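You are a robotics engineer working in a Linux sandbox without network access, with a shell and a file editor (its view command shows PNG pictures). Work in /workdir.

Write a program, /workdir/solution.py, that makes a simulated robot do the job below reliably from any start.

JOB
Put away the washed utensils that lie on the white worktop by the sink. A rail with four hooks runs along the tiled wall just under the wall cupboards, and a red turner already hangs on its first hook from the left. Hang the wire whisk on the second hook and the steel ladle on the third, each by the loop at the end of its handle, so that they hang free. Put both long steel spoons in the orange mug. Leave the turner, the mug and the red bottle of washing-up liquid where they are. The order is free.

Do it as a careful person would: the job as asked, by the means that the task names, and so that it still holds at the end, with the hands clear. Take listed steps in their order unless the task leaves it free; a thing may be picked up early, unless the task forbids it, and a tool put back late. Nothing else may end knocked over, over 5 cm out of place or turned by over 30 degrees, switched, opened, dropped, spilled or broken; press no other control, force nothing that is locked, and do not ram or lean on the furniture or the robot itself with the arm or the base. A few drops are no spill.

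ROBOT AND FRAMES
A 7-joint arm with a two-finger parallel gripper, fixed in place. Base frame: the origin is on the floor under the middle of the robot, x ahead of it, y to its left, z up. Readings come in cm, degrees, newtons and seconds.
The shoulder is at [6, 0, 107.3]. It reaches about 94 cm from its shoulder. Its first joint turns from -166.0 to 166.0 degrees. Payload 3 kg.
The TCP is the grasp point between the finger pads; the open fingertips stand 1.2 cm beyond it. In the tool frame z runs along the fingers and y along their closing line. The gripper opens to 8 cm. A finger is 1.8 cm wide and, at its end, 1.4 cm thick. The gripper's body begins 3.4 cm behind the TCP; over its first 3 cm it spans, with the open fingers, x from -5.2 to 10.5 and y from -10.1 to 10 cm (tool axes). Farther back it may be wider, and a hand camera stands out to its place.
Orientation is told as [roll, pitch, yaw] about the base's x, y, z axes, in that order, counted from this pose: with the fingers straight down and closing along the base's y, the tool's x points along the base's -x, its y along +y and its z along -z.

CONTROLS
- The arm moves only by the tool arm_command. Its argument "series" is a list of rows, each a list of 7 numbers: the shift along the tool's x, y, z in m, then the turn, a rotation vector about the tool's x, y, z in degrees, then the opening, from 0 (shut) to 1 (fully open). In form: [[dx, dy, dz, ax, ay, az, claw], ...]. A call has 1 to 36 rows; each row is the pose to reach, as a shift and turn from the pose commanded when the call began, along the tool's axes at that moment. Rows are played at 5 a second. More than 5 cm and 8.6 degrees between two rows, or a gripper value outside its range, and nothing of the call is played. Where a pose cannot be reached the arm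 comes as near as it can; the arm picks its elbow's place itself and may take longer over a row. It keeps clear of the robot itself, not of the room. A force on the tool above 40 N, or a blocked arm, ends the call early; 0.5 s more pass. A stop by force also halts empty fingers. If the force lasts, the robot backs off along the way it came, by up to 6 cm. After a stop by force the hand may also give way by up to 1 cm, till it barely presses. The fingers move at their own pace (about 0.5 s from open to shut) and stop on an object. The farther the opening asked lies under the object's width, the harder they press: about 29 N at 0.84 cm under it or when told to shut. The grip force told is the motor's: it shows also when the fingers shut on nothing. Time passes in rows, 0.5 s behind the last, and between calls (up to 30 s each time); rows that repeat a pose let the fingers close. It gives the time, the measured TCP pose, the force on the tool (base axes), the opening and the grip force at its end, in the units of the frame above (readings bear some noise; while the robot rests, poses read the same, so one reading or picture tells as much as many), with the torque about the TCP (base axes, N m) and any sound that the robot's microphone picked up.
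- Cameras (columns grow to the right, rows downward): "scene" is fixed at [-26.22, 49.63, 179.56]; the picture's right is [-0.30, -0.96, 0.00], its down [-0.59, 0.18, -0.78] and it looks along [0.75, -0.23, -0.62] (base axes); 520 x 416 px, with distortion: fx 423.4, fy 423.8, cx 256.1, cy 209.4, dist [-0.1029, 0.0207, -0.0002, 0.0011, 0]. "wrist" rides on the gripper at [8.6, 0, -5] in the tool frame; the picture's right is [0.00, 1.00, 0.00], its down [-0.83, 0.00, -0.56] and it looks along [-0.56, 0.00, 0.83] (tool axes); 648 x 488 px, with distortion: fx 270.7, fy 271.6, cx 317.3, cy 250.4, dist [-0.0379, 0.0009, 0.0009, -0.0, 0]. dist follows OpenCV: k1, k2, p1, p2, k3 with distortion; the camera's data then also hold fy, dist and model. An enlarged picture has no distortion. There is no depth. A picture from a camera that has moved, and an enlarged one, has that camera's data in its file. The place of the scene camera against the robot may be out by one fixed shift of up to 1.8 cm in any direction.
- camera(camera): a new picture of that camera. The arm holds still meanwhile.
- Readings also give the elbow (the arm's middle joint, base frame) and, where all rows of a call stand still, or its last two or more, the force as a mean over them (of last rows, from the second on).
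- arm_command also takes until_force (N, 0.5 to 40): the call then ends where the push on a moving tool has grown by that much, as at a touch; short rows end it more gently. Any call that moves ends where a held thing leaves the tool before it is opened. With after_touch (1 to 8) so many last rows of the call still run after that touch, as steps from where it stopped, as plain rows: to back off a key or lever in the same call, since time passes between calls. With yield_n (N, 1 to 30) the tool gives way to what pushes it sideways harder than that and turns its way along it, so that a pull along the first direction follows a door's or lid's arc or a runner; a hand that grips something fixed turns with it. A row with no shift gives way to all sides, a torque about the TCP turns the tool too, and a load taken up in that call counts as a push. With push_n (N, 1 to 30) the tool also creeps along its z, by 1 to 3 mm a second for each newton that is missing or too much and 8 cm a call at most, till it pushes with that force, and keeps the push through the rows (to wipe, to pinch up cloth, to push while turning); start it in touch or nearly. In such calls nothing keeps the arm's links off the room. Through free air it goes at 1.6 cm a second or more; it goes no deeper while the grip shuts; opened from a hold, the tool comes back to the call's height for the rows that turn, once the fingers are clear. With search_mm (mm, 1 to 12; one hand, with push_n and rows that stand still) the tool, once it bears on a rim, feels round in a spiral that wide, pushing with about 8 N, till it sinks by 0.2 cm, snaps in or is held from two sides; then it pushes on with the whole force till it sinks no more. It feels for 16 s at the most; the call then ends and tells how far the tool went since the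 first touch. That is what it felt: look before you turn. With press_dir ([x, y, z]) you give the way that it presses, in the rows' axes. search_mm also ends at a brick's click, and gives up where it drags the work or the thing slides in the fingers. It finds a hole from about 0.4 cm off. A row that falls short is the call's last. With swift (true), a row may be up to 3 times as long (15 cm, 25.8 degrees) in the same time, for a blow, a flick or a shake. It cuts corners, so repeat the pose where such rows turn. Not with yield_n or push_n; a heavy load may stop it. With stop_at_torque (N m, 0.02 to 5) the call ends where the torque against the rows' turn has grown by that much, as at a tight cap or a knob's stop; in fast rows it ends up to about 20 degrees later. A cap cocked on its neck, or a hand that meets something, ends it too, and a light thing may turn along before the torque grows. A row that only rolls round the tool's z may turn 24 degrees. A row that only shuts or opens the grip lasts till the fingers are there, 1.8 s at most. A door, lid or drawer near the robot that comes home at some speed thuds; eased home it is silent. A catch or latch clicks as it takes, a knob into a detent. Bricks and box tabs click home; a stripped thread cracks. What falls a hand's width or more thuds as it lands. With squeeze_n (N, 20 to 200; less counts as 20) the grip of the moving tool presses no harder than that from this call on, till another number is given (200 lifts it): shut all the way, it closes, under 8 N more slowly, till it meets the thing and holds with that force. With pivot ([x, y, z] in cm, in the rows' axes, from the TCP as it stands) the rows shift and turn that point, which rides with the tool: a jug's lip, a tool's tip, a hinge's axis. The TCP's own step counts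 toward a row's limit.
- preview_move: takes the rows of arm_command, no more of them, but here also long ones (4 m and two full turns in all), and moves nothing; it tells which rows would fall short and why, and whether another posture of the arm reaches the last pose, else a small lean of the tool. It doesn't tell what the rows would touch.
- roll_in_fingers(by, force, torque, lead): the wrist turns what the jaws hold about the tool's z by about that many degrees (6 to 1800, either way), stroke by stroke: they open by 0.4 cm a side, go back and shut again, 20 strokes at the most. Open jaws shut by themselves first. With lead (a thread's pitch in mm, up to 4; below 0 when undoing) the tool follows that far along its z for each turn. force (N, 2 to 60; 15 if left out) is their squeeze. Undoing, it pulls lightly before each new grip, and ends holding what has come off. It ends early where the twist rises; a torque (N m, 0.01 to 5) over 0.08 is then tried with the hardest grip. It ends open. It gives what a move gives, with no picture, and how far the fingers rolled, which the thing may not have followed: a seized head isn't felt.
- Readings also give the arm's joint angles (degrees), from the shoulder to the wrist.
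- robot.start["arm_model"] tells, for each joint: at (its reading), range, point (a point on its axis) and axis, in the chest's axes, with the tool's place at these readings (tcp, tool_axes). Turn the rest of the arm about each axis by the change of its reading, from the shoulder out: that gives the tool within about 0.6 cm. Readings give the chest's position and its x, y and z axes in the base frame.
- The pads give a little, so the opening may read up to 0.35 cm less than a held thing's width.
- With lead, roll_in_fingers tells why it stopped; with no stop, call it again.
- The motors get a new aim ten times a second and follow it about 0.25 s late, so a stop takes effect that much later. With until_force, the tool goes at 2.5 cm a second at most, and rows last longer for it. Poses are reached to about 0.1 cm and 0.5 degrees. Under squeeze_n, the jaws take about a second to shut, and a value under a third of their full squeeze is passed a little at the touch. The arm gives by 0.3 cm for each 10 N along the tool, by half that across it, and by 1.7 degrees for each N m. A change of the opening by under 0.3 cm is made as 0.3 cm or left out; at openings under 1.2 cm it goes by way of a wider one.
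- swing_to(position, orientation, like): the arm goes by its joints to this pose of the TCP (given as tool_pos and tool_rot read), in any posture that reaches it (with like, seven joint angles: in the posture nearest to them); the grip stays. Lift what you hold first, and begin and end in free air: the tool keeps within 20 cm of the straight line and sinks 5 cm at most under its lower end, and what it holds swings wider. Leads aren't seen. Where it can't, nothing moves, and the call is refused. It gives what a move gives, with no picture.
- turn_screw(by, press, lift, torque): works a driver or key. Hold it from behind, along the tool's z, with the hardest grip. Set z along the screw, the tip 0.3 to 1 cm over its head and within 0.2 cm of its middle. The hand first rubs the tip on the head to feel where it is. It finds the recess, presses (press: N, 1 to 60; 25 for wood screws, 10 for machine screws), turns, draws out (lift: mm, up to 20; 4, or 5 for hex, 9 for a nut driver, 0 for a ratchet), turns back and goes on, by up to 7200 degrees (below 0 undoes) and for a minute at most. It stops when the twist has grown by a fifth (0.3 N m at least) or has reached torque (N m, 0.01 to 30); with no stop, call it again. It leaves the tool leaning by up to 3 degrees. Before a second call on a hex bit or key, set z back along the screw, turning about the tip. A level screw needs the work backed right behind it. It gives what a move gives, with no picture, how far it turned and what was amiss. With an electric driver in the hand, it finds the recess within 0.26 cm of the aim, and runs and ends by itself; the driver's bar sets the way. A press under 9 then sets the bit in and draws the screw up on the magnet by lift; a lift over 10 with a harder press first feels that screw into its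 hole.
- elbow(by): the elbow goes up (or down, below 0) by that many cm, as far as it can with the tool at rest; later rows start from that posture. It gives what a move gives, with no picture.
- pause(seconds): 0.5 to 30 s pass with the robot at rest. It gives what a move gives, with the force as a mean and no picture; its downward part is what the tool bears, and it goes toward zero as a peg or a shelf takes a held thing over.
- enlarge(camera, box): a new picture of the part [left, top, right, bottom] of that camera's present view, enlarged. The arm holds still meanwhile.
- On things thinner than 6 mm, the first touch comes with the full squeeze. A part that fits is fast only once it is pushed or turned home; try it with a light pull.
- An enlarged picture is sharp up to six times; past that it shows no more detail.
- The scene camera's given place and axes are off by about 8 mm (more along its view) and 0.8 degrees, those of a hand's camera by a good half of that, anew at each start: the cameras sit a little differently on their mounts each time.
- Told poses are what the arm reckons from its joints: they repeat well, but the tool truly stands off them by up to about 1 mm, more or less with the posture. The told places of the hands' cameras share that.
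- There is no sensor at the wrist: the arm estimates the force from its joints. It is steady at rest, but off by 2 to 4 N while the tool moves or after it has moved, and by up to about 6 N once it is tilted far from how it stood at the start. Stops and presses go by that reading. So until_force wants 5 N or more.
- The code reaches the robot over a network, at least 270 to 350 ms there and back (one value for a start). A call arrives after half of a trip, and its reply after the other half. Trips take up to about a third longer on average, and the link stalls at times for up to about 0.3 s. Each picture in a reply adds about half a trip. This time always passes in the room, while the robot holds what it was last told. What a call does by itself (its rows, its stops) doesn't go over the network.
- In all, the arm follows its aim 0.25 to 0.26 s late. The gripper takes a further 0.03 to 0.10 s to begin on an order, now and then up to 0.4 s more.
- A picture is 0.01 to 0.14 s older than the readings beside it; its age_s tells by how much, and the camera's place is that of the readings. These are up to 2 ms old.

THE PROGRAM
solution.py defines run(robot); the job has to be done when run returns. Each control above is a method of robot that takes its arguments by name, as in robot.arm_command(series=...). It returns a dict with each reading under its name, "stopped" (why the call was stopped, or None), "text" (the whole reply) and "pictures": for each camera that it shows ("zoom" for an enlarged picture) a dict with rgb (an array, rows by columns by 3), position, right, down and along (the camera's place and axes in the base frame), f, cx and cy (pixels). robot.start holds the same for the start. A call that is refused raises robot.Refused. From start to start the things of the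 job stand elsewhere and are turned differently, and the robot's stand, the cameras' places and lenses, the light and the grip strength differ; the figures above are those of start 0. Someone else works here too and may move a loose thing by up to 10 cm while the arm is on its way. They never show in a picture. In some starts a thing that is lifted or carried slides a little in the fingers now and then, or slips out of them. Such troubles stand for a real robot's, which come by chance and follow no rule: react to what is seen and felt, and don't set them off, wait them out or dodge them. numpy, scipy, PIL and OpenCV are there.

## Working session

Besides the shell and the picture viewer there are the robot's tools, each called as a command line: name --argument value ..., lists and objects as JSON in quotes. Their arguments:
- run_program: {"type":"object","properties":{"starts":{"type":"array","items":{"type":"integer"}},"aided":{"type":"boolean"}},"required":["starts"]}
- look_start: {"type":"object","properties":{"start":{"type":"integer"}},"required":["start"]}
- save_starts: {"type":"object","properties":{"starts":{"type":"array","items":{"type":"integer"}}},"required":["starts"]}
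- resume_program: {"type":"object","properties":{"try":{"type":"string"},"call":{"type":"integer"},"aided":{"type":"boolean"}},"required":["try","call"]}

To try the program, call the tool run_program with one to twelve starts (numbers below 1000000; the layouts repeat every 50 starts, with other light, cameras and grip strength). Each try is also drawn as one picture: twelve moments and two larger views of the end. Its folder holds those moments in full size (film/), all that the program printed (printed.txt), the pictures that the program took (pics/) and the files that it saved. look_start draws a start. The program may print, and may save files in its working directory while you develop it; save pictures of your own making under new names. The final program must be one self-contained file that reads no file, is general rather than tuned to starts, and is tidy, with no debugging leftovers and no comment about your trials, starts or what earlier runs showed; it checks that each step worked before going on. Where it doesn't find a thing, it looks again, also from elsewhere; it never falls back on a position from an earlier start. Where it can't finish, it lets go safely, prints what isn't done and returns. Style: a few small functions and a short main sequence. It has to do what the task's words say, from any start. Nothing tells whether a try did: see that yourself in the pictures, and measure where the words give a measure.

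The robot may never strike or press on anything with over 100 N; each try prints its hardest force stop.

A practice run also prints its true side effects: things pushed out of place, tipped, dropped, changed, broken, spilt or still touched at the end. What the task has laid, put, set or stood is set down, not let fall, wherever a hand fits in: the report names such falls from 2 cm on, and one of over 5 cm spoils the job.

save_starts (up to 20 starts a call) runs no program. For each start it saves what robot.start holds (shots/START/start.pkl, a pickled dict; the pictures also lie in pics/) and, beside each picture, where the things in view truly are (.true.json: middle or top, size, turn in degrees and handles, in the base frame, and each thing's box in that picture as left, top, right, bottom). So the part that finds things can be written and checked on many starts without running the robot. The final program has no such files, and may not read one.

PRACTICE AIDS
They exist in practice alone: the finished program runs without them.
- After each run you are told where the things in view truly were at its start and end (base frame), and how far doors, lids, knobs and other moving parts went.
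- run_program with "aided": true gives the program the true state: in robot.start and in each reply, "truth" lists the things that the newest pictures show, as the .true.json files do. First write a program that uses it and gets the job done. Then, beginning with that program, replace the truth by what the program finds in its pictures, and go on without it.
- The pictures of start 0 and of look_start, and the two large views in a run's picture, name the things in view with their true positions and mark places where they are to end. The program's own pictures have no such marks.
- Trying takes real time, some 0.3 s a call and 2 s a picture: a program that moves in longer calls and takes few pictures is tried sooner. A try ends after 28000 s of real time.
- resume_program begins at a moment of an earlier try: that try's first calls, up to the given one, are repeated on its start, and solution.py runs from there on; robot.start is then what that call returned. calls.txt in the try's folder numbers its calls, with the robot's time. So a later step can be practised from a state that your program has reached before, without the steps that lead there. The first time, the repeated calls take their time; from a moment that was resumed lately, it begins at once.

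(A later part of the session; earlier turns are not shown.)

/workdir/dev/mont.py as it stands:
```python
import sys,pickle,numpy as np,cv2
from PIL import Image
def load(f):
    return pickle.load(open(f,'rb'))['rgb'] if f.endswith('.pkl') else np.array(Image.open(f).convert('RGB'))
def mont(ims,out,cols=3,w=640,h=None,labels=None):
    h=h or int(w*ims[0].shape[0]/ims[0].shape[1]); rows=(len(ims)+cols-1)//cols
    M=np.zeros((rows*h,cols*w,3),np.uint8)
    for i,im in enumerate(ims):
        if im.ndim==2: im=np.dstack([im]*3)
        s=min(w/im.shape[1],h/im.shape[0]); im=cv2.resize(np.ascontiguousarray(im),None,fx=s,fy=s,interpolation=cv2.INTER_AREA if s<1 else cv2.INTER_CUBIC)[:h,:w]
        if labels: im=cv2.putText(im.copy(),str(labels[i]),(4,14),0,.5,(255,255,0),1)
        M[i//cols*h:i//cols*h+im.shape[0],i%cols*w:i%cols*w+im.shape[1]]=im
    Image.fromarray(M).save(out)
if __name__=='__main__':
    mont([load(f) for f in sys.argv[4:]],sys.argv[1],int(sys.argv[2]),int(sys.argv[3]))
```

run_program --starts '[40,41,42,43,44,45,46,47,48,49]' --aided false

```text
start 40: the program ran to its end; ended at 669 s after 359 calls; force stops 0; side effects: none; picture: runs/055_start40/film.png
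truly, at the start (base frame, cm): long spoon middle [39.9, 39.0, 91.2], turned -93.0 degrees; mug middle [53.9, 50.7, 95.6], turned 31.0 degrees; whisk middle [12.4, 64.6, 93.7], turned 99.0 degrees; ladle middle [24.0, 50.0, 95.4], turned -90.0 degrees; long spoon middle [34.3, 64.5, 91.2], turned 10.0 degrees
truly, at the end (base frame, cm): long spoon middle [55.7, 50.4, 100.0], turned 112.0 degrees; mug middle [53.9, 50.7, 95.6], turned 31.0 degrees; whisk middle [-0.6, 85.4, 128.3], turned 6.0 degrees; ladle middle [11.8, 87.1, 127.5], turned 157.0 degrees; long spoon middle [55.4, 49.3, 99.9], turned 111.0 degrees; waste dryer lid middle [56.0, 72.8, 113.8], turned to -0.0 degrees (shut 0.0, open 95.0); food waste dryer start key middle [53.5, 61.8, 98.0], slid to -0.0 (shut 0.0, open 0.2); purifier temperature dial middle [74.5, 49.4, 122.5], turned to -0.0 degrees (shut 0.0, open 120.0); food waste dryer stop key middle [58.5, 61.8, 98.0], slid to -0.0 (shut 0.0, open 0.2); food waste dryer middle [56.0, 73.0, 101.0], turned 0.0 degrees; purifier full cup key middle [82.5, 50.1, 122.0], slid to -0.0 (shut 0.0, open 0.2); hot water unlock key middle [82.5, 50.1, 119.0], slid to -0.0 (shut 0.0, open 0.2); purifier half cup key middle [82.5, 50.1, 125.0], slid to -0.0 (shut 0.0, open 0.2); washing-up liquid middle [38.0, 83.0, 102.2], turned 0.0 degrees
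truly, parts that move: waste dryer lid turns from 0 (shut) to 95 (open) degrees: -0 at the start, -0 to -0 on the way, -0 at the end; food waste dryer start key slides from 0 (shut) to 2 (open) mm: -0 at the start, -0 to -0 on the way, -0 at the end; purifier temperature dial turns from 0 (shut) to 120 (open) degrees: -0 at the start, -0 to -0 on the way, -0 at the end; purifier half cup key slides from 0 (shut) to 2 (open) mm: -0 at the start, -0 to -0 on the way, -0 at the end; purifier full cup key slides from 0 (shut) to 2 (open) mm: -0 at the start, -0 to -0 on the way, -0 at the end; hot water unlock key slides from 0 (shut) to 2 (open) mm: -0 at the start, -0 to -0 on the way, -0 at the end; food waste dryer stop key slides from 0 (shut) to 2 (open) mm: -0 at the start, -0 to -0 on the way, -0 at the end; tap spout turns from 0 (shut) to 60 (open) degrees: 0 at the start, 0 to 0 on the way, 0 at the end
Trouble: the ladle is no longer where it was seen
All is put away.

start 41: the program ran to its end; ended at 1053 s after 575 calls; force stops 0; side effects: none; picture: runs/055_start41/film.png
truly, at the start (base frame, cm): long spoon middle [55.8, 0.8, 91.2], turned -135.0 degrees; mug middle [60.4, -17.3, 95.6], turned 163.0 degrees; whisk middle [37.5, 26.2, 93.7], turned -135.0 degrees; second utensil rail hook top [54.1, 61.2, 142.5], turned -45.0 degrees; ladle middle [45.3, 18.4, 95.4], turned -135.0 degrees; third utensil rail hook top [61.2, 54.1, 142.5], turned -45.0 degrees; long spoon middle [62.3, 9.5, 91.2], turned 29.0 degrees
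truly, at the end (base frame, cm): long spoon middle [62.2, -21.2, 99.8], turned 4.0 degrees; mug middle [60.4, -17.4, 95.6], turned 163.0 degrees; whisk middle [52.9, 60.9, 128.3], turned -40.0 degrees; second utensil rail hook top [54.1, 61.2, 142.5], turned -45.0 degrees; ladle middle [62.6, 53.0, 127.5], turned 124.0 degrees; third utensil rail hook top [61.2, 54.1, 142.5], turned -45.0 degrees; long spoon middle [62.1, -21.1, 100.7], turned 4.0 degrees; purifier temperature dial middle [80.6, -17.7, 122.5], turned to -0.0 degrees (shut 0.0, open 120.0); purifier full cup key middle [86.7, -22.9, 122.0], slid to -0.0 (shut 0.0, open 0.2); hot water unlock key middle [86.7, -22.9, 119.0], slid to -0.0 (shut 0.0, open 0.2); purifier half cup key middle [86.7, -22.9, 125.0], slid to -0.0 (shut 0.0, open 0.2); food waste dryer stop key middle [78.0, 2.4, 98.0], slid to -0.0 (shut 0.0, open 0.2); food waste dryer start key middle [74.5, 5.9, 98.0], slid to -0.0 (shut 0.0, open 0.2); waste dryer lid middle [84.0, 11.9, 113.8], turned to -0.0 degrees (shut 0.0, open 95.0)
truly, parts that move: tap spout turns from 0 (shut) to 60 (open) degrees: 0 at the start, 0 to 0 on the way, 0 at the end; waste dryer lid turns from 0 (shut) to 95 (open) degrees: -0 at the start, -0 to -0 on the way, -0 at the end; food waste dryer start key slides from 0 (shut) to 2 (open) mm: -0 at the start, -0 to -0 on the way, -0 at the end; purifier temperature dial turns from 0 (shut) to 120 (open) degrees: -0 at the start, -0 to -0 on the way, -0 at the end; food waste dryer stop key slides from 0 (shut) to 2 (open) mm: -0 at the start, -0 to -0 on the way, -0 at the end; purifier half cup key slides from 0 (shut) to 2 (open) mm: -0 at the start, -0 to -0 on the way, -0 at the end; purifier full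 cup key slides from 0 (shut) to 2 (open) mm: -0 at the start, -0 to -0 on the way, -0 at the end; hot water unlock key slides from 0 (shut) to 2 (open) mm: -0 at the start, -0 to -0 on the way, -0 at the end
Trouble: the whisk is no longer where it was seen
Trouble: the hook for the ladle can't be made out
Trouble: the arm stopped: stopped in row 4: the held thing left the tool; the commanded pose is now the measured one
Trouble: the arm stopped: stopped in row 4: the held thing left the tool; the commanded pose is now the measured one
All is put away.

start 42: the program ran to its end; ended at 531 s after 286 calls; force stops 0; side effects: none; picture: runs/055_start42/film.png
truly, at the start (base frame, cm): long spoon middle [33.9, -52.1, 91.2], turned 173.0 degrees; mug middle [29.8, -31.8, 95.6], turned 69.0 degrees; whisk middle [44.0, -1.0, 93.7], turned 12.0 degrees; second utensil rail hook top [81.5, 10.0, 142.5], turned -90.0 degrees; ladle middle [45.0, -14.0, 95.4], turned 180.0 degrees; third utensil rail hook top [81.5, 0.0, 142.5], turned -90.0 degrees; long spoon middle [42.0, -28.4, 91.2], turned 180.0 degrees; third kitchen wall cupboard cupboard door middle [55.2, 10.1, 188.1], turned to 0.0 degrees (shut 0.0, open 94.0)
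truly, at the end (base frame, cm): long spoon middle [27.5, -36.7, 100.1], turned -31.0 degrees; mug middle [29.8, -31.8, 95.6], turned 69.0 degrees; whisk middle [80.4, 10.7, 128.3], turned -85.0 degrees; second utensil rail hook top [81.5, 10.0, 142.5], turned -90.0 degrees; ladle middle [81.9, -1.8, 127.5], turned 74.0 degrees; third utensil rail hook top [81.5, 0.0, 142.5], turned -90.0 degrees; long spoon middle [27.9, -36.0, 100.0], turned -33.0 degrees; food waste dryer start key middle [56.8, -43.5, 98.0], slid to -0.0 (shut 0.0, open 0.2); purifier temperature dial middle [44.4, -64.5, 122.5], turned to -0.0 degrees (shut 0.0, open 120.0); food waste dryer stop key middle [56.8, -48.5, 98.0], slid to -0.0 (shut 0.0, open 0.2); waste dryer lid middle [67.8, -46.0, 113.8], turned to -0.0 degrees (shut 0.0, open 95.0); purifier full cup key middle [45.1, -72.5, 122.0], slid to -0.0 (shut 0.0, open 0.2); hot water unlock key middle [45.1, -72.5, 119.0], slid to -0.0 (shut 0.0, open 0.2); purifier half cup key middle [45.1, -72.5, 125.0], slid to -0.0 (shut 0.0, open 0.2); food waste dryer middle [68.0, -46.0, 101.0], turned -90.0 degrees
truly, parts that move: third kitchen wall cupboard cupboard door turns from 0 (shut) to 94 (open) degrees: 0 at the start, 0 to 0 on the way, 0 at the end; tap spout turns from 0 (shut) to 60 (open) degrees: 0 at the start, 0 to 0 on the way, 0 at the end; waste dryer lid turns from 0 (shut) to 95 (open) degrees: -0 at the start, -0 to -0 on the way, -0 at the end; food waste dryer start key slides from 0 (shut) to 2 (open) mm: -0 at the start, -0 to -0 on the way, -0 at the end; purifier temperature dial turns from 0 (shut) to 120 (open) degrees: -0 at the start, -0 to -0 on the way, -0 at the end; food waste dryer stop key slides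 from 0 (shut) to 2 (open) mm: -0 at the start, -0 to -0 on the way, -0 at the end; purifier half cup key slides from 0 (shut) to 2 (open) mm: -0 at the start, -0 to -0 on the way, -0 at the end; purifier full cup key slides from 0 (shut) to 2 (open) mm: -0 at the start, -0 to -0 on the way, -0 at the end
All is put away.

start 43: the program ran to its end; ended at 532 s after 277 calls; force stops 0; side effects: none; picture: runs/055_start43/film.png
truly, at the start (base frame, cm): long spoon middle [55.7, 14.8, 91.2], turned -134.0 degrees; mug middle [68.8, 2.2, 95.6], turned 36.0 degrees; whisk middle [44.8, 47.1, 93.7], turned 37.0 degrees; ladle middle [45.3, 32.5, 95.4], turned -135.0 degrees; long spoon middle [53.4, 20.2, 91.2], turned -135.0 degrees
truly, at the end (base frame, cm): long spoon middle [69.6, -1.0, 100.5], turned 39.0 degrees; mug middle [68.8, 2.2, 95.6], turned 36.0 degrees; whisk middle [52.9, 75.0, 128.3], turned -40.0 degrees; ladle middle [62.7, 67.2, 127.5], turned 119.0 degrees; long spoon middle [69.7, -1.3, 99.9], turned 39.0 degrees; purifier temperature dial middle [80.5, -3.6, 122.5], turned to -0.0 degrees (shut 0.0, open 120.0); purifier full cup key middle [86.7, -8.7, 122.0], slid to -0.0 (shut 0.0, open 0.2); hot water unlock key middle [86.7, -8.7, 119.0], slid to -0.0 (shut 0.0, open 0.2); purifier half cup key middle [86.7, -8.7, 125.0], slid to -0.0 (shut 0.0, open 0.2); food waste dryer start key middle [74.5, 20.0, 98.0], slid to -0.0 (shut 0.0, open 0.2); food waste dryer stop key middle [78.0, 16.5, 98.0], slid to -0.0 (shut 0.0, open 0.2); waste dryer lid middle [84.0, 26.0, 113.8], turned to -0.0 degrees (shut 0.0, open 95.0); food waste dryer middle [84.1, 26.2, 101.0], turned -45.0 degrees
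truly, parts that move: waste dryer lid turns from 0 (shut) to 95 (open) degrees: -0 at the start, -0 to -0 on the way, -0 at the end; food waste dryer start key slides from 0 (shut) to 2 (open) mm: -0 at the start, -0 to -0 on the way, -0 at the end; purifier temperature dial turns from 0 (shut) to 120 (open) degrees: -0 at the start, -0 to -0 on the way, -0 at the end; purifier half cup key slides from 0 (shut) to 2 (open) mm: -0 at the start, -0 to -0 on the way, -0 at the end; purifier full cup key slides from 0 (shut) to 2 (open) mm: -0 at the start, -0 to -0 on the way, -0 at the end; hot water unlock key slides from 0 (shut) to 2 (open) mm: -0 at the start, -0 to -0 on the way, -0 at the end; food waste dryer stop key slides from 0 (shut) to 2 (open) mm: -0 at the start, -0 to -0 on the way, -0 at the end; tap spout turns from 0 (shut) to 60 (open) degrees: 0 at the start, 0 to 0 on the way, 0 at the end
All is put away.

start 44: the program ran to its end; ended at 610 s after 306 calls; force stops 0; side effects: none; picture: runs/055_start44/film.png
truly, at the start (base frame, cm): long spoon middle [60.5, 24.9, 91.2], turned -68.0 degrees; mug middle [64.7, -7.8, 95.6], turned 132.0 degrees; whisk middle [36.4, 37.3, 93.7], turned -132.0 degrees; second utensil rail hook top [50.6, 64.7, 142.5], turned -45.0 degrees; ladle middle [41.7, 21.9, 95.4], turned -135.0 degrees; third utensil rail hook top [57.6, 57.6, 142.5], turned -45.0 degrees; long spoon middle [47.6, -8.9, 91.2], turned 49.0 degrees
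truly, at the end (base frame, cm): long spoon middle [69.5, -9.4, 100.1], turned 82.0 degrees; mug middle [64.7, -7.8, 95.6], turned 132.0 degrees; whisk middle [49.3, 64.4, 128.3], turned -39.0 degrees; second utensil rail hook top [50.6, 64.7, 142.5], turned -45.0 degrees; ladle middle [59.2, 56.6, 127.5], turned 116.0 degrees; third utensil rail hook top [57.6, 57.6, 142.5], turned -45.0 degrees; long spoon middle [68.9, -8.3, 99.8], turned 85.0 degrees; waste dryer lid middle [80.5, 15.4, 113.8], turned to -0.0 degrees (shut 0.0, open 95.0); food waste dryer stop key middle [74.5, 5.9, 98.0], slid to -0.0 (shut 0.0, open 0.2); food waste dryer start key middle [71.0, 9.4, 98.0], slid to -0.0 (shut 0.0, open 0.2); food waste dryer middle [80.6, 15.6, 101.0], turned -45.0 degrees
truly, parts that move: waste dryer lid turns from 0 (shut) to 95 (open) degrees: -0 at the start, -0 to -0 on the way, -0 at the end; food waste dryer start key slides from 0 (shut) to 2 (open) mm: -0 at the start, -0 to -0 on the way, -0 at the end; purifier temperature dial turns from 0 (shut) to 120 (open) degrees: -0 at the start, -0 to -0 on the way, -0 at the end; food waste dryer stop key slides from 0 (shut) to 2 (open) mm: -0 at the start, -0 to -0 on the way, -0 at the end; purifier full cup key slides from 0 (shut) to 2 (open) mm: -0 at the start, -0 to -0 on the way, -0 at the end; hot water unlock key slides from 0 (shut) to 2 (open) mm: -0 at the start, -0 to -0 on the way, -0 at the end; tap spout turns from 0 (shut) to 60 (open) degrees: 0 at the start, 0 to 0 on the way, 0 at the end; tap lever turns from 0 (shut) to 40 (open) degrees: -0 at the start, -0 to -0 on the way, -0 at the end
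All is put away.

start 45: the program ran to its end; ended at 1023 s after 525 calls; force stops 0; side effects: none; picture: runs/055_start45/film.png
truly, at the start (base frame, cm): long spoon middle [43.9, 45.0, 91.2], turned -90.0 degrees; mug middle [68.2, 33.8, 95.6], turned 7.0 degrees; whisk middle [12.5, 58.6, 93.7], turned 101.0 degrees; ladle middle [24.0, 50.0, 95.4], turned -90.0 degrees; long spoon middle [41.4, 38.2, 91.2], turned 90.0 degrees; purifier temperature dial middle [74.5, 49.4, 122.5], turned to -0.0 degrees (shut 0.0, open 120.0)
truly, at the end (base frame, cm): long spoon middle [69.2, 32.9, 100.8], turned 78.0 degrees; mug middle [68.2, 33.8, 95.6], turned 7.0 degrees; whisk middle [-0.7, 85.4, 128.3], turned 5.0 degrees; ladle middle [12.0, 87.1, 127.5], turned 153.0 degrees; long spoon middle [69.6, 32.9, 99.8], turned 79.0 degrees; purifier temperature dial middle [74.5, 49.4, 122.5], turned to -0.0 degrees (shut 0.0, open 120.0); purifier full cup key middle [82.5, 50.1, 122.0], slid to -0.0 (shut 0.0, open 0.2); hot water unlock key middle [82.5, 50.1, 119.0], slid to -0.0 (shut 0.0, open 0.2); purifier half cup key middle [82.5, 50.1, 125.0], slid to -0.0 (shut 0.0, open 0.2); food waste dryer stop key middle [58.5, 61.8, 98.0], slid to -0.0 (shut 0.0, open 0.2); food waste dryer start key middle [53.5, 61.8, 98.0], slid to -0.0 (shut 0.0, open 0.2); waste dryer lid middle [56.0, 72.8, 113.8], turned to -0.0 degrees (shut 0.0, open 95.0)
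truly, parts that move: purifier temperature dial turns from 0 (shut) to 120 (open) degrees: -0 at the start, -0 to -0 on the way, -0 at the end; purifier half cup key slides from 0 (shut) to 2 (open) mm: -0 at the start, -0 to -0 on the way, -0 at the end; purifier full cup key slides from 0 (shut) to 2 (open) mm: -0 at the start, -0 to -0 on the way, -0 at the end; hot water unlock key slides from 0 (shut) to 2 (open) mm: -0 at the start, -0 to -0 on the way, -0 at the end; waste dryer lid turns from 0 (shut) to 95 (open) degrees: -0 at the start, -0 to -0 on the way, -0 at the end; food waste dryer start key slides from 0 (shut) to 2 (open) mm: -0 at the start, -0 to -0 on the way, -0 at the end; food waste dryer stop key slides from 0 (shut) to 2 (open) mm: -0 at the start, -0 to -0 on the way, -0 at the end; tap spout turns from 0 (shut) to 60 (open) degrees: 0 at the start, 0 to 0 on the way, 0 at the end
Trouble: the arm stopped: short of its aim
Trouble: the arm stopped: the held thing left the tool; the commanded pose is now the measured one
All is put away.

start 46: the program ran to its end; ended at 547 s after 279 calls; force stops 0; side effects: none; picture: runs/055_start46/film.png
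truly, at the start (base frame, cm): long spoon middle [47.7, 13.4, 91.2], turned 9.0 degrees; mug middle [74.1, -16.1, 95.6], turned 57.0 degrees; whisk middle [30.1, 36.4, 93.7], turned -142.0 degrees; second utensil rail hook top [50.6, 71.8, 142.5], turned -45.0 degrees; ladle middle [41.7, 29.0, 95.4], turned -135.0 degrees; third utensil rail hook top [57.6, 64.7, 142.5], turned -45.0 degrees; long spoon middle [61.9, 34.1, 91.2], turned -61.0 degrees
truly, at the end (base frame, cm): long spoon middle [72.5, -20.8, 99.9], turned 14.0 degrees; mug middle [74.1, -16.1, 95.6], turned 57.0 degrees; whisk middle [49.3, 71.5, 128.3], turned -39.0 degrees; second utensil rail hook top [50.6, 71.8, 142.5], turned -45.0 degrees; ladle middle [59.2, 63.6, 127.5], turned 119.0 degrees; third utensil rail hook top [57.6, 64.7, 142.5], turned -45.0 degrees; long spoon middle [74.6, -21.0, 100.1], turned 26.0 degrees; purifier temperature dial middle [77.0, -7.1, 122.5], turned to -0.0 degrees (shut 0.0, open 120.0); hot water unlock key middle [83.2, -12.3, 119.0], slid to -0.0 (shut 0.0, open 0.2); food waste dryer stop key middle [74.5, 13.0, 98.0], slid to -0.0 (shut 0.0, open 0.2); food waste dryer start key middle [71.0, 16.5, 98.0], slid to -0.0 (shut 0.0, open 0.2); waste dryer lid middle [80.5, 22.5, 113.8], turned to -0.0 degrees (shut 0.0, open 95.0)
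truly, parts that move: waste dryer lid turns from 0 (shut) to 95 (open) degrees: -0 at the start, -0 to -0 on the way, -0 at the end; food waste dryer start key slides from 0 (shut) to 2 (open) mm: -0 at the start, -0 to -0 on the way, -0 at the end; purifier temperature dial turns from 0 (shut) to 120 (open) degrees: -0 at the start, -0 to -0 on the way, -0 at the end; purifier full cup key slides from 0 (shut) to 2 (open) mm: -0 at the start, -0 to -0 on the way, -0 at the end; food waste dryer stop key slides from 0 (shut) to 2 (open) mm: -0 at the start, -0 to -0 on the way, -0 at the end; hot water unlock key slides from 0 (shut) to 2 (open) mm: -0 at the start, -0 to -0 on the way, -0 at the end; tap spout turns from 0 (shut) to 60 (open) degrees: 0 at the start, 0 to 0 on the way, 0 at the end; tap lever turns from 0 (shut) to 40 (open) degrees: -0 at the start, -0 to -0 on the way, -0 at the end
All is put away.

start 47: the program ran to its end; ended at 745 s after 400 calls; force stops 0; side effects: none; picture: runs/055_start47/film.png
truly, at the start (base frame, cm): long spoon middle [41.6, 14.8, 91.2], turned -134.0 degrees; mug middle [58.0, -13.2, 95.6], turned -162.0 degrees; whisk middle [23.3, 40.3, 93.7], turned -135.0 degrees; second utensil rail hook top [39.9, 75.3, 142.5], turned -45.0 degrees; ladle middle [31.1, 32.5, 95.4], turned -135.0 degrees; third utensil rail hook top [47.0, 68.2, 142.5], turned -45.0 degrees; long spoon middle [39.2, 20.2, 91.2], turned -135.0 degrees
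truly, at the end (base frame, cm): long spoon middle [60.3, -15.8, 99.8], turned 34.0 degrees; mug middle [58.0, -13.2, 95.6], turned -162.0 degrees; whisk middle [38.7, 75.0, 128.3], turned -37.0 degrees; second utensil rail hook top [39.9, 75.3, 142.5], turned -45.0 degrees; ladle middle [48.6, 67.3, 127.5], turned 117.0 degrees; third utensil rail hook top [47.0, 68.2, 142.5], turned -45.0 degrees; long spoon middle [61.7, -15.6, 100.1], turned 37.0 degrees; purifier temperature dial middle [66.4, -3.6, 122.5], turned to -0.0 degrees (shut 0.0, open 120.0); purifier full cup key middle [72.6, -8.7, 122.0], slid to -0.0 (shut 0.0, open 0.2); hot water unlock key middle [72.6, -8.7, 119.0], slid to -0.0 (shut 0.0, open 0.2); purifier half cup key middle [72.6, -8.7, 125.0], slid to -0.0 (shut 0.0, open 0.2); food waste dryer stop key middle [63.9, 16.5, 98.0], slid to -0.0 (shut 0.0, open 0.2); food waste dryer start key middle [60.3, 20.1, 98.0], slid to -0.0 (shut 0.0, open 0.2); waste dryer lid middle [69.8, 26.0, 113.8], turned to -0.0 degrees (shut 0.0, open 95.0)
truly, parts that move: waste dryer lid turns from 0 (shut) to 95 (open) degrees: -0 at the start, -0 to -0 on the way, -0 at the end; food waste dryer start key slides from 0 (shut) to 2 (open) mm: -0 at the start, -0 to -0 on the way, -0 at the end; purifier temperature dial turns from 0 (shut) to 120 (open) degrees: -0 at the start, -0 to -0 on the way, -0 at the end; food waste dryer stop key slides from 0 (shut) to 2 (open) mm: -0 at the start, -0 to -0 on the way, -0 at the end; purifier half cup key slides from 0 (shut) to 2 (open) mm: -0 at the start, -0 to -0 on the way, -0 at the end; purifier full cup key slides from 0 (shut) to 2 (open) mm: -0 at the start, -0 to -0 on the way, -0 at the end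; hot water unlock key slides from 0 (shut) to 2 (open) mm: -0 at the start, -0 to -0 on the way, -0 at the end; tap spout turns from 0 (shut) to 60 (open) degrees: 0 at the start, 0 to 0 on the way, 0 at the end
Trouble: the whisk is no longer where it was seen
All is put away.

start 48: the program ran to its end; ended at 956 s after 494 calls; force stops 0; side effects: none; picture: runs/055_start48/film.png
truly, at the start (base frame, cm): long spoon middle [55.7, 54.0, 91.2], turned -84.0 degrees; mug middle [73.1, 38.1, 95.6], turned -172.0 degrees; whisk middle [20.6, 43.4, 93.7], turned -95.0 degrees; ladle middle [34.0, 50.0, 95.4], turned -90.0 degrees; long spoon middle [52.3, 40.1, 91.2], turned -44.0 degrees
truly, at the end (base frame, cm): long spoon middle [77.4, 38.5, 101.6], turned 90.0 degrees; mug middle [73.0, 38.1, 95.6], turned -172.0 degrees; whisk middle [9.3, 85.4, 128.3], turned 5.0 degrees; ladle middle [18.2, 86.9, 127.5], turned 13.0 degrees; long spoon middle [78.2, 38.5, 99.8], turned 89.0 degrees; purifier temperature dial middle [84.5, 49.4, 122.5], turned to -0.0 degrees (shut 0.0, open 120.0); purifier full cup key middle [92.5, 50.1, 122.0], slid to -0.0 (shut 0.0, open 0.2); hot water unlock key middle [92.5, 50.1, 119.0], slid to -0.0 (shut 0.0, open 0.2); purifier half cup key middle [92.5, 50.1, 125.0], slid to -0.0 (shut 0.0, open 0.2); food waste dryer stop key middle [68.5, 61.8, 98.0], slid to -0.0 (shut 0.0, open 0.2); food waste dryer start key middle [63.5, 61.8, 98.0], slid to -0.0 (shut 0.0, open 0.2); waste dryer lid middle [66.0, 72.8, 113.8], turned to -0.0 degrees (shut 0.0, open 95.0); food waste dryer middle [66.0, 73.0, 101.0], turned 0.0 degrees
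truly, parts that move: purifier temperature dial turns from 0 (shut) to 120 (open) degrees: -0 at the start, -0 to -0 on the way, -0 at the end; food waste dryer start key slides from 0 (shut) to 2 (open) mm: -0 at the start, -0 to -0 on the way, -0 at the end; waste dryer lid turns from 0 (shut) to 95 (open) degrees: -0 at the start, -0 to -0 on the way, -0 at the end; tap spout turns from 0 (shut) to 60 (open) degrees: 0 at the start, -0.6 to 0 on the way, -0.6 at the end; food waste dryer stop key slides from 0 (shut) to 2 (open) mm: -0 at the start, -0 to -0 on the way, -0 at the end; purifier half cup key slides from 0 (shut) to 2 (open) mm: -0 at the start, -0 to -0 on the way, -0 at the end; purifier full cup key slides from 0 (shut) to 2 (open) mm: -0 at the start, -0 to -0 on the way, -0 at the end; hot water unlock key slides from 0 (shut) to 2 (open) mm: -0 at the start, -0 to -0 on the way, -0 at the end
Trouble: the arm stopped: stopped in row 10: the held thing left the tool; the commanded pose is now the measured one
Trouble: the fingers met something on their way to the first spoon
All is put away.

start 49: the program ran to its end; ended at 642 s after 326 calls; force stops 0; side effects: none; picture: runs/055_start49/film.png
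truly, at the start (base frame, cm): long spoon middle [56.5, -10.6, 91.2], turned -136.0 degrees; mug middle [76.6, -15.8, 95.6], turned 122.0 degrees; whisk middle [32.0, 27.9, 93.7], turned -137.0 degrees; ladle middle [45.3, 25.5, 95.4], turned -135.0 degrees; long spoon middle [53.3, 13.1, 91.2], turned -135.0 degrees
truly, at the end (base frame, cm): long spoon middle [80.7, -17.9, 99.9], turned 111.0 degrees; mug middle [76.6, -15.7, 95.6], turned 122.0 degrees; whisk middle [52.9, 67.9, 128.3], turned -36.0 degrees; ladle middle [62.7, 60.1, 127.5], turned 119.0 degrees; long spoon middle [80.9, -16.4, 100.1], turned 112.0 degrees; purifier temperature dial middle [80.5, -10.7, 122.5], turned to -0.0 degrees (shut 0.0, open 120.0); hot water unlock key middle [86.7, -15.8, 119.0], slid to -0.0 (shut 0.0, open 0.2); purifier full cup key middle [86.7, -15.8, 122.0], slid to -0.0 (shut 0.0, open 0.2); purifier half cup key middle [86.7, -15.8, 125.0], slid to -0.0 (shut 0.0, open 0.2); waste dryer lid middle [84.0, 18.9, 113.8], turned to -0.0 degrees (shut 0.0, open 95.0)
truly, parts that move: tap spout turns from 0 (shut) to 60 (open) degrees: 0 at the start, 0 to 0 on the way, 0 at the end; purifier temperature dial turns from 0 (shut) to 120 (open) degrees: -0 at the start, -0 to -0 on the way, -0 at the end; waste dryer lid turns from 0 (shut) to 95 (open) degrees: -0 at the start, -0 to -0 on the way, -0 at the end; food waste dryer start key slides from 0 (shut) to 2 (open) mm: -0 at the start, -0 to -0 on the way, -0 at the end; food waste dryer stop key slides from 0 (shut) to 2 (open) mm: -0 at the start, -0 to -0 on the way, -0 at the end; purifier half cup key slides from 0 (shut) to 2 (open) mm: -0 at the start, -0 to -0 on the way, -0 at the end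; purifier full cup key slides from 0 (shut) to 2 (open) mm: -0 at the start, -0 to -0 on the way, -0 at the end; hot water unlock key slides from 0 (shut) to 2 (open) mm: -0 at the start, -0 to -0 on the way, -0 at the end
Trouble: the whisk is no longer where it was seen
All is put away.
```

View /workdir/runs/055_start48/film.png

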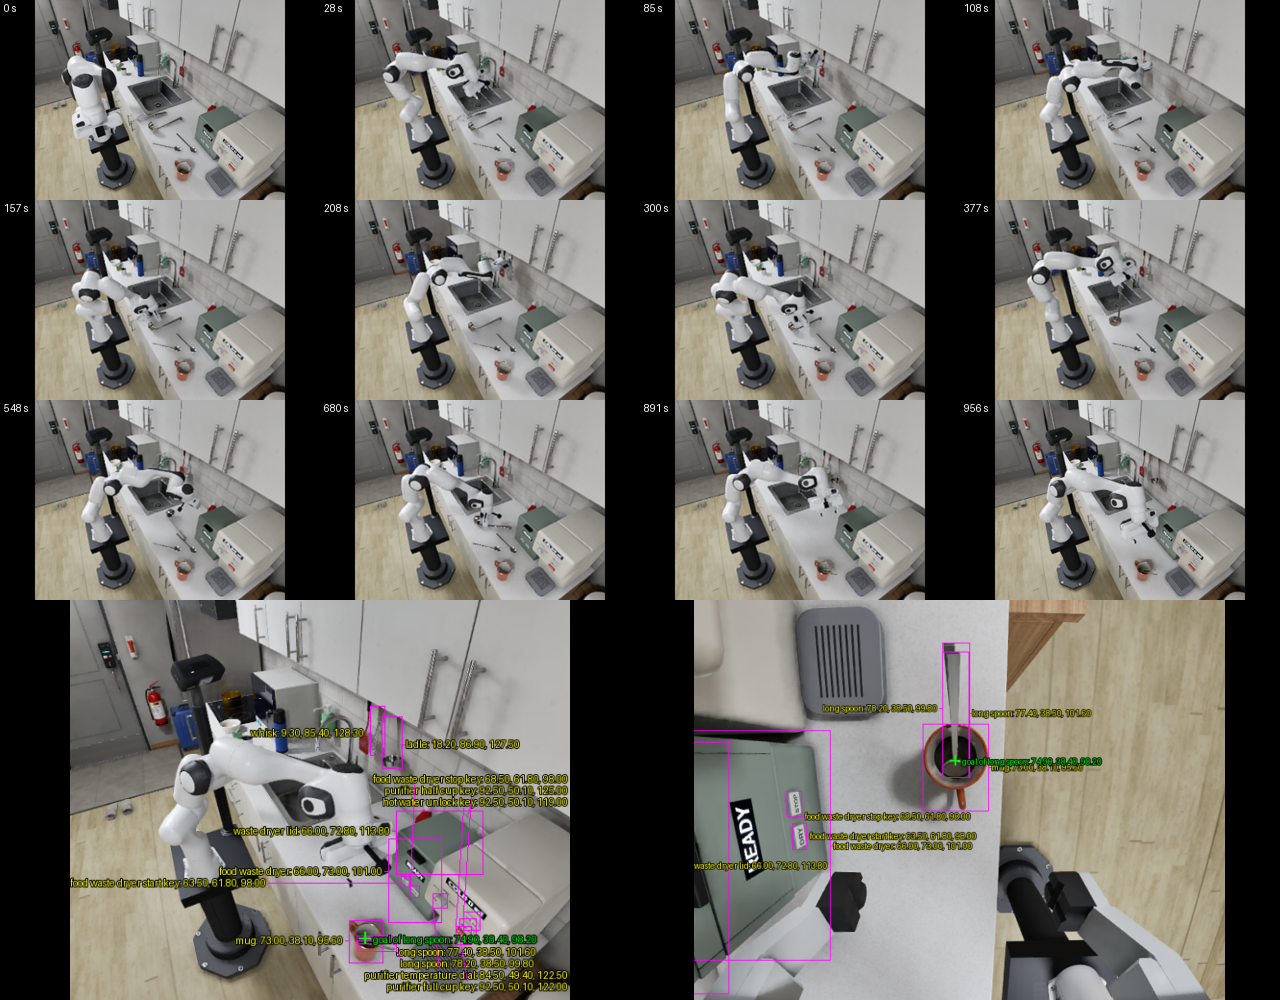

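```bash
cd /workdir; ls runs/055_start48 runs/055_start48/film; ls runs/055_start48/pics | grep -c png; ls runs/055_start48/pics | grep png | tail -12; head -5 runs/055_start48/calls.txt
```

```text
runs/055_start48:
calls.txt
film
film.png
pics
printed.txt
solution.py

runs/055_start48/film:
00_0s.png
01_28s.png
02_85s.png
03_108s.png
04_157s.png
05_208s.png
06_300s.png
07_377s.png
08_548s.png
09_680s.png
10_891s.png
11_956s.png
78
476_zoom.png
488_zoom.png
489_zoom.png
499_zoom.png
518_zoom.png
520_zoom.png
528_wrist.png
530_wrist.png
532_wrist.png
534_wrist.png
536_wrist.png
544_zoom.png
1 0.2 s camera
2 4.2 s swing_to
3 5.6 s swing_to
4 7.0 s swing_to
5 8.4 s swing_to
```

```bash
cd /workdir/dev; cat > t_end.py <<'E'
import glob,cv2,numpy as np
from mont import mont
for part,starts in (('a',range(40,45)),('b',range(45,50))):
    rows=[[],[],[]]; labs=[[],[],[]]
    for s in starts:
        fs=sorted(glob.glob(f'../runs/055_start{s}/pics/*.png'),key=lambda f:int(f.split('/')[-1].split('_')[0]))
        k=len(fs)-1
        while 'zoom' in fs[k]: k-=1
        w=k
        while 'wrist' in fs[w] or sum('wrist' in f for f in fs[w:k+1])<4: w-=1
        for r,f in enumerate((fs[w-1],fs[w],fs[-1])):
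            im=cv2.imread(f)[...,::-1].astype(float); im=np.uint8(np.clip(im*max(1,110/np.median(im)),0,255))
            rows[r].append(np.ascontiguousarray(im)); labs[r].append('%d %s'%(s,f.split('/')[-1]))
    mont(sum(rows,[]),f'/workdir/v/end_{part}.png',5,400,301,labels=sum(labs,[]))
E
./py t_end.py; cmp ../solution.py ../runs/055_start48/solution.py && echo same
```

```text
same
```

View /workdir/v/end_a.png

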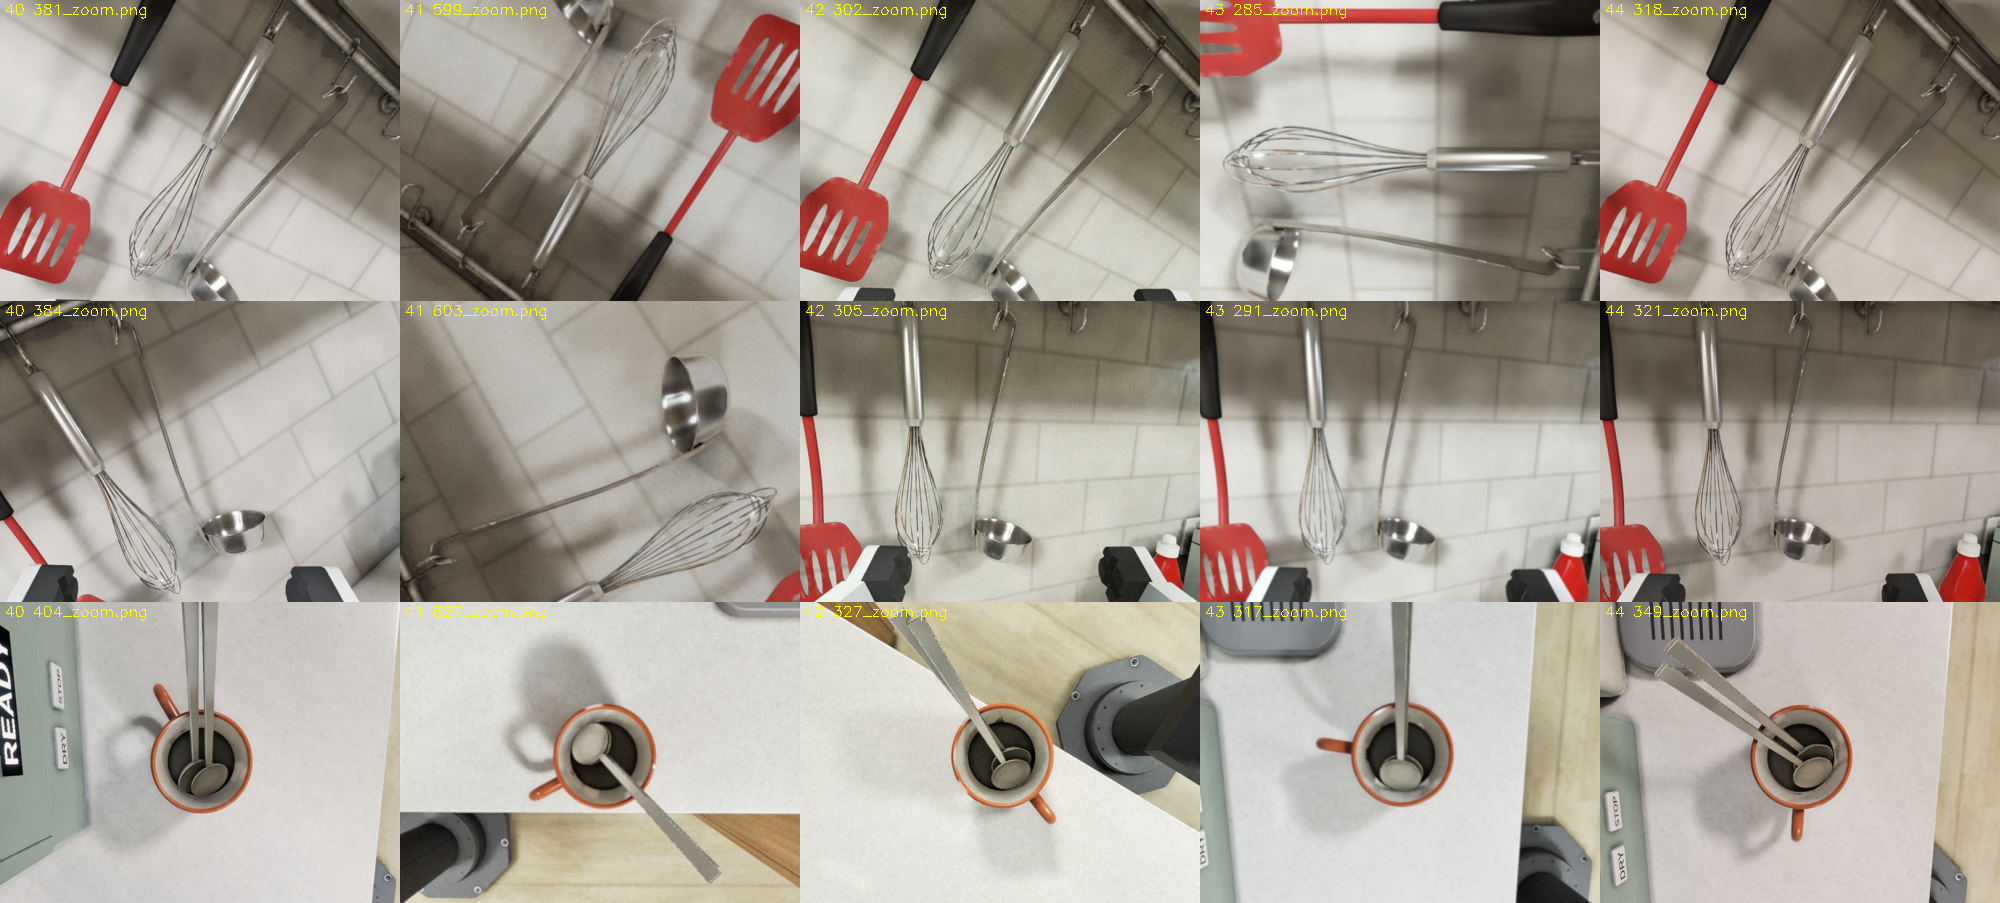

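View /workdir/v/end_b.png

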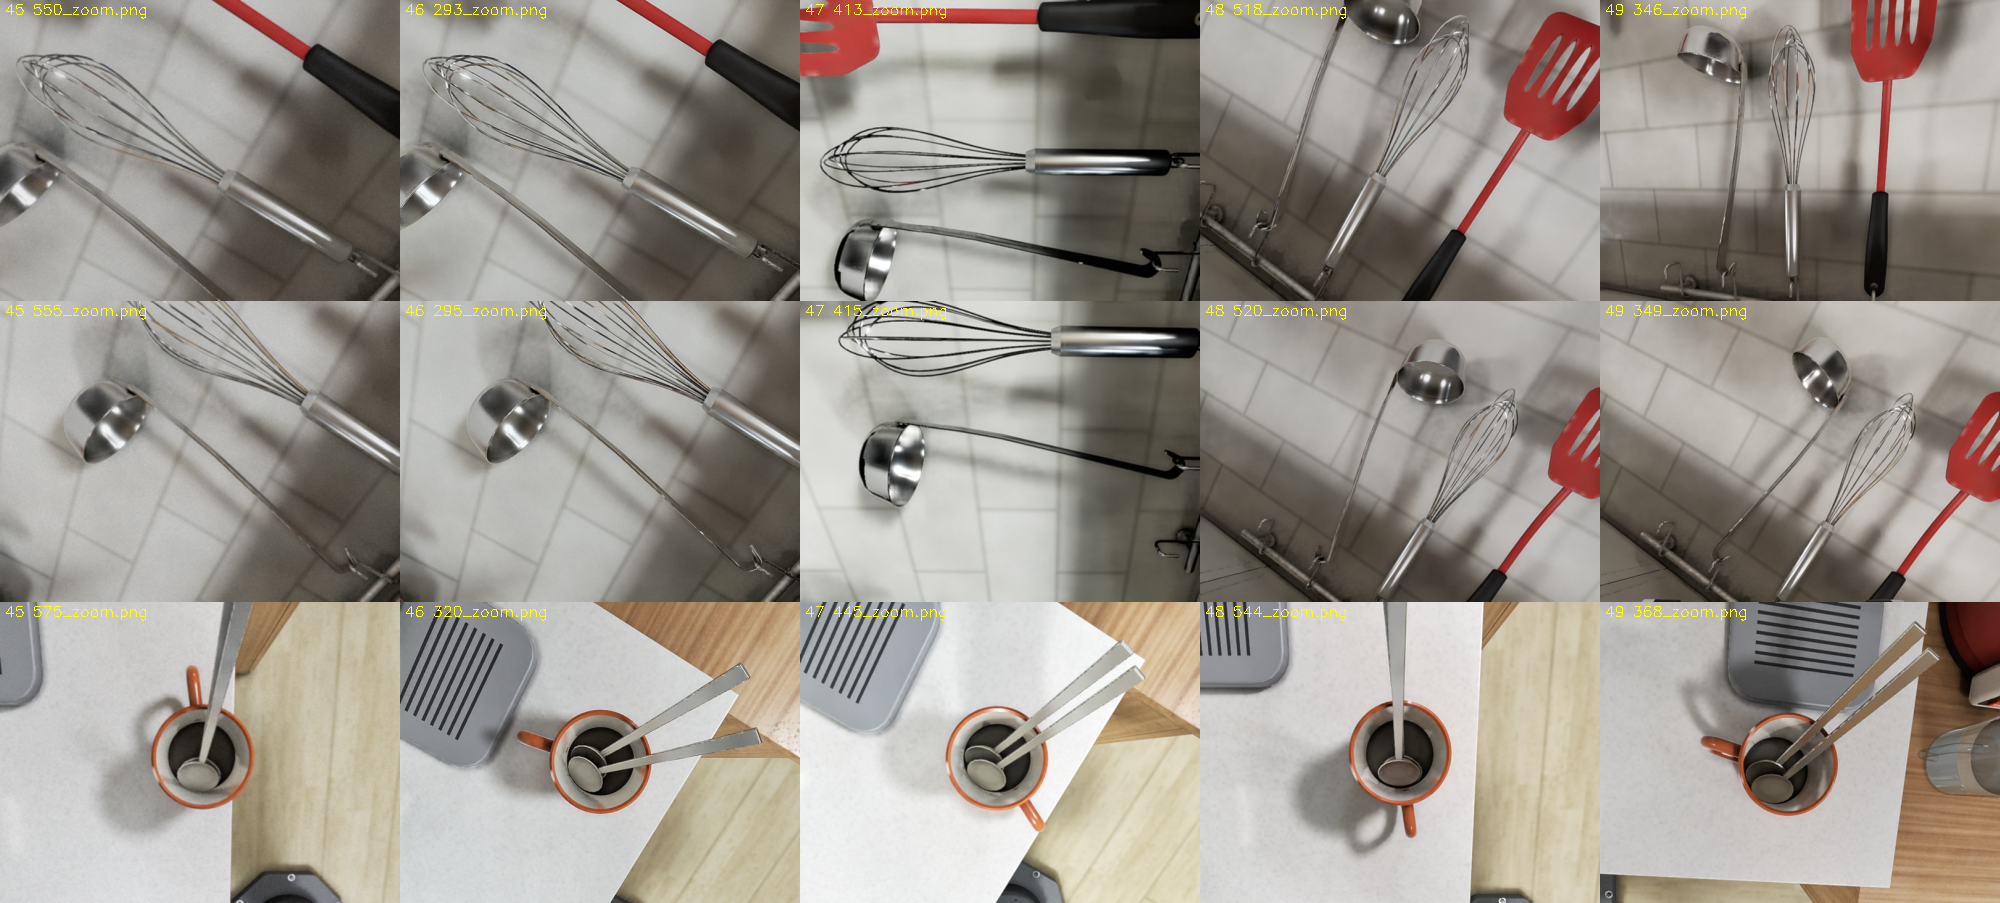

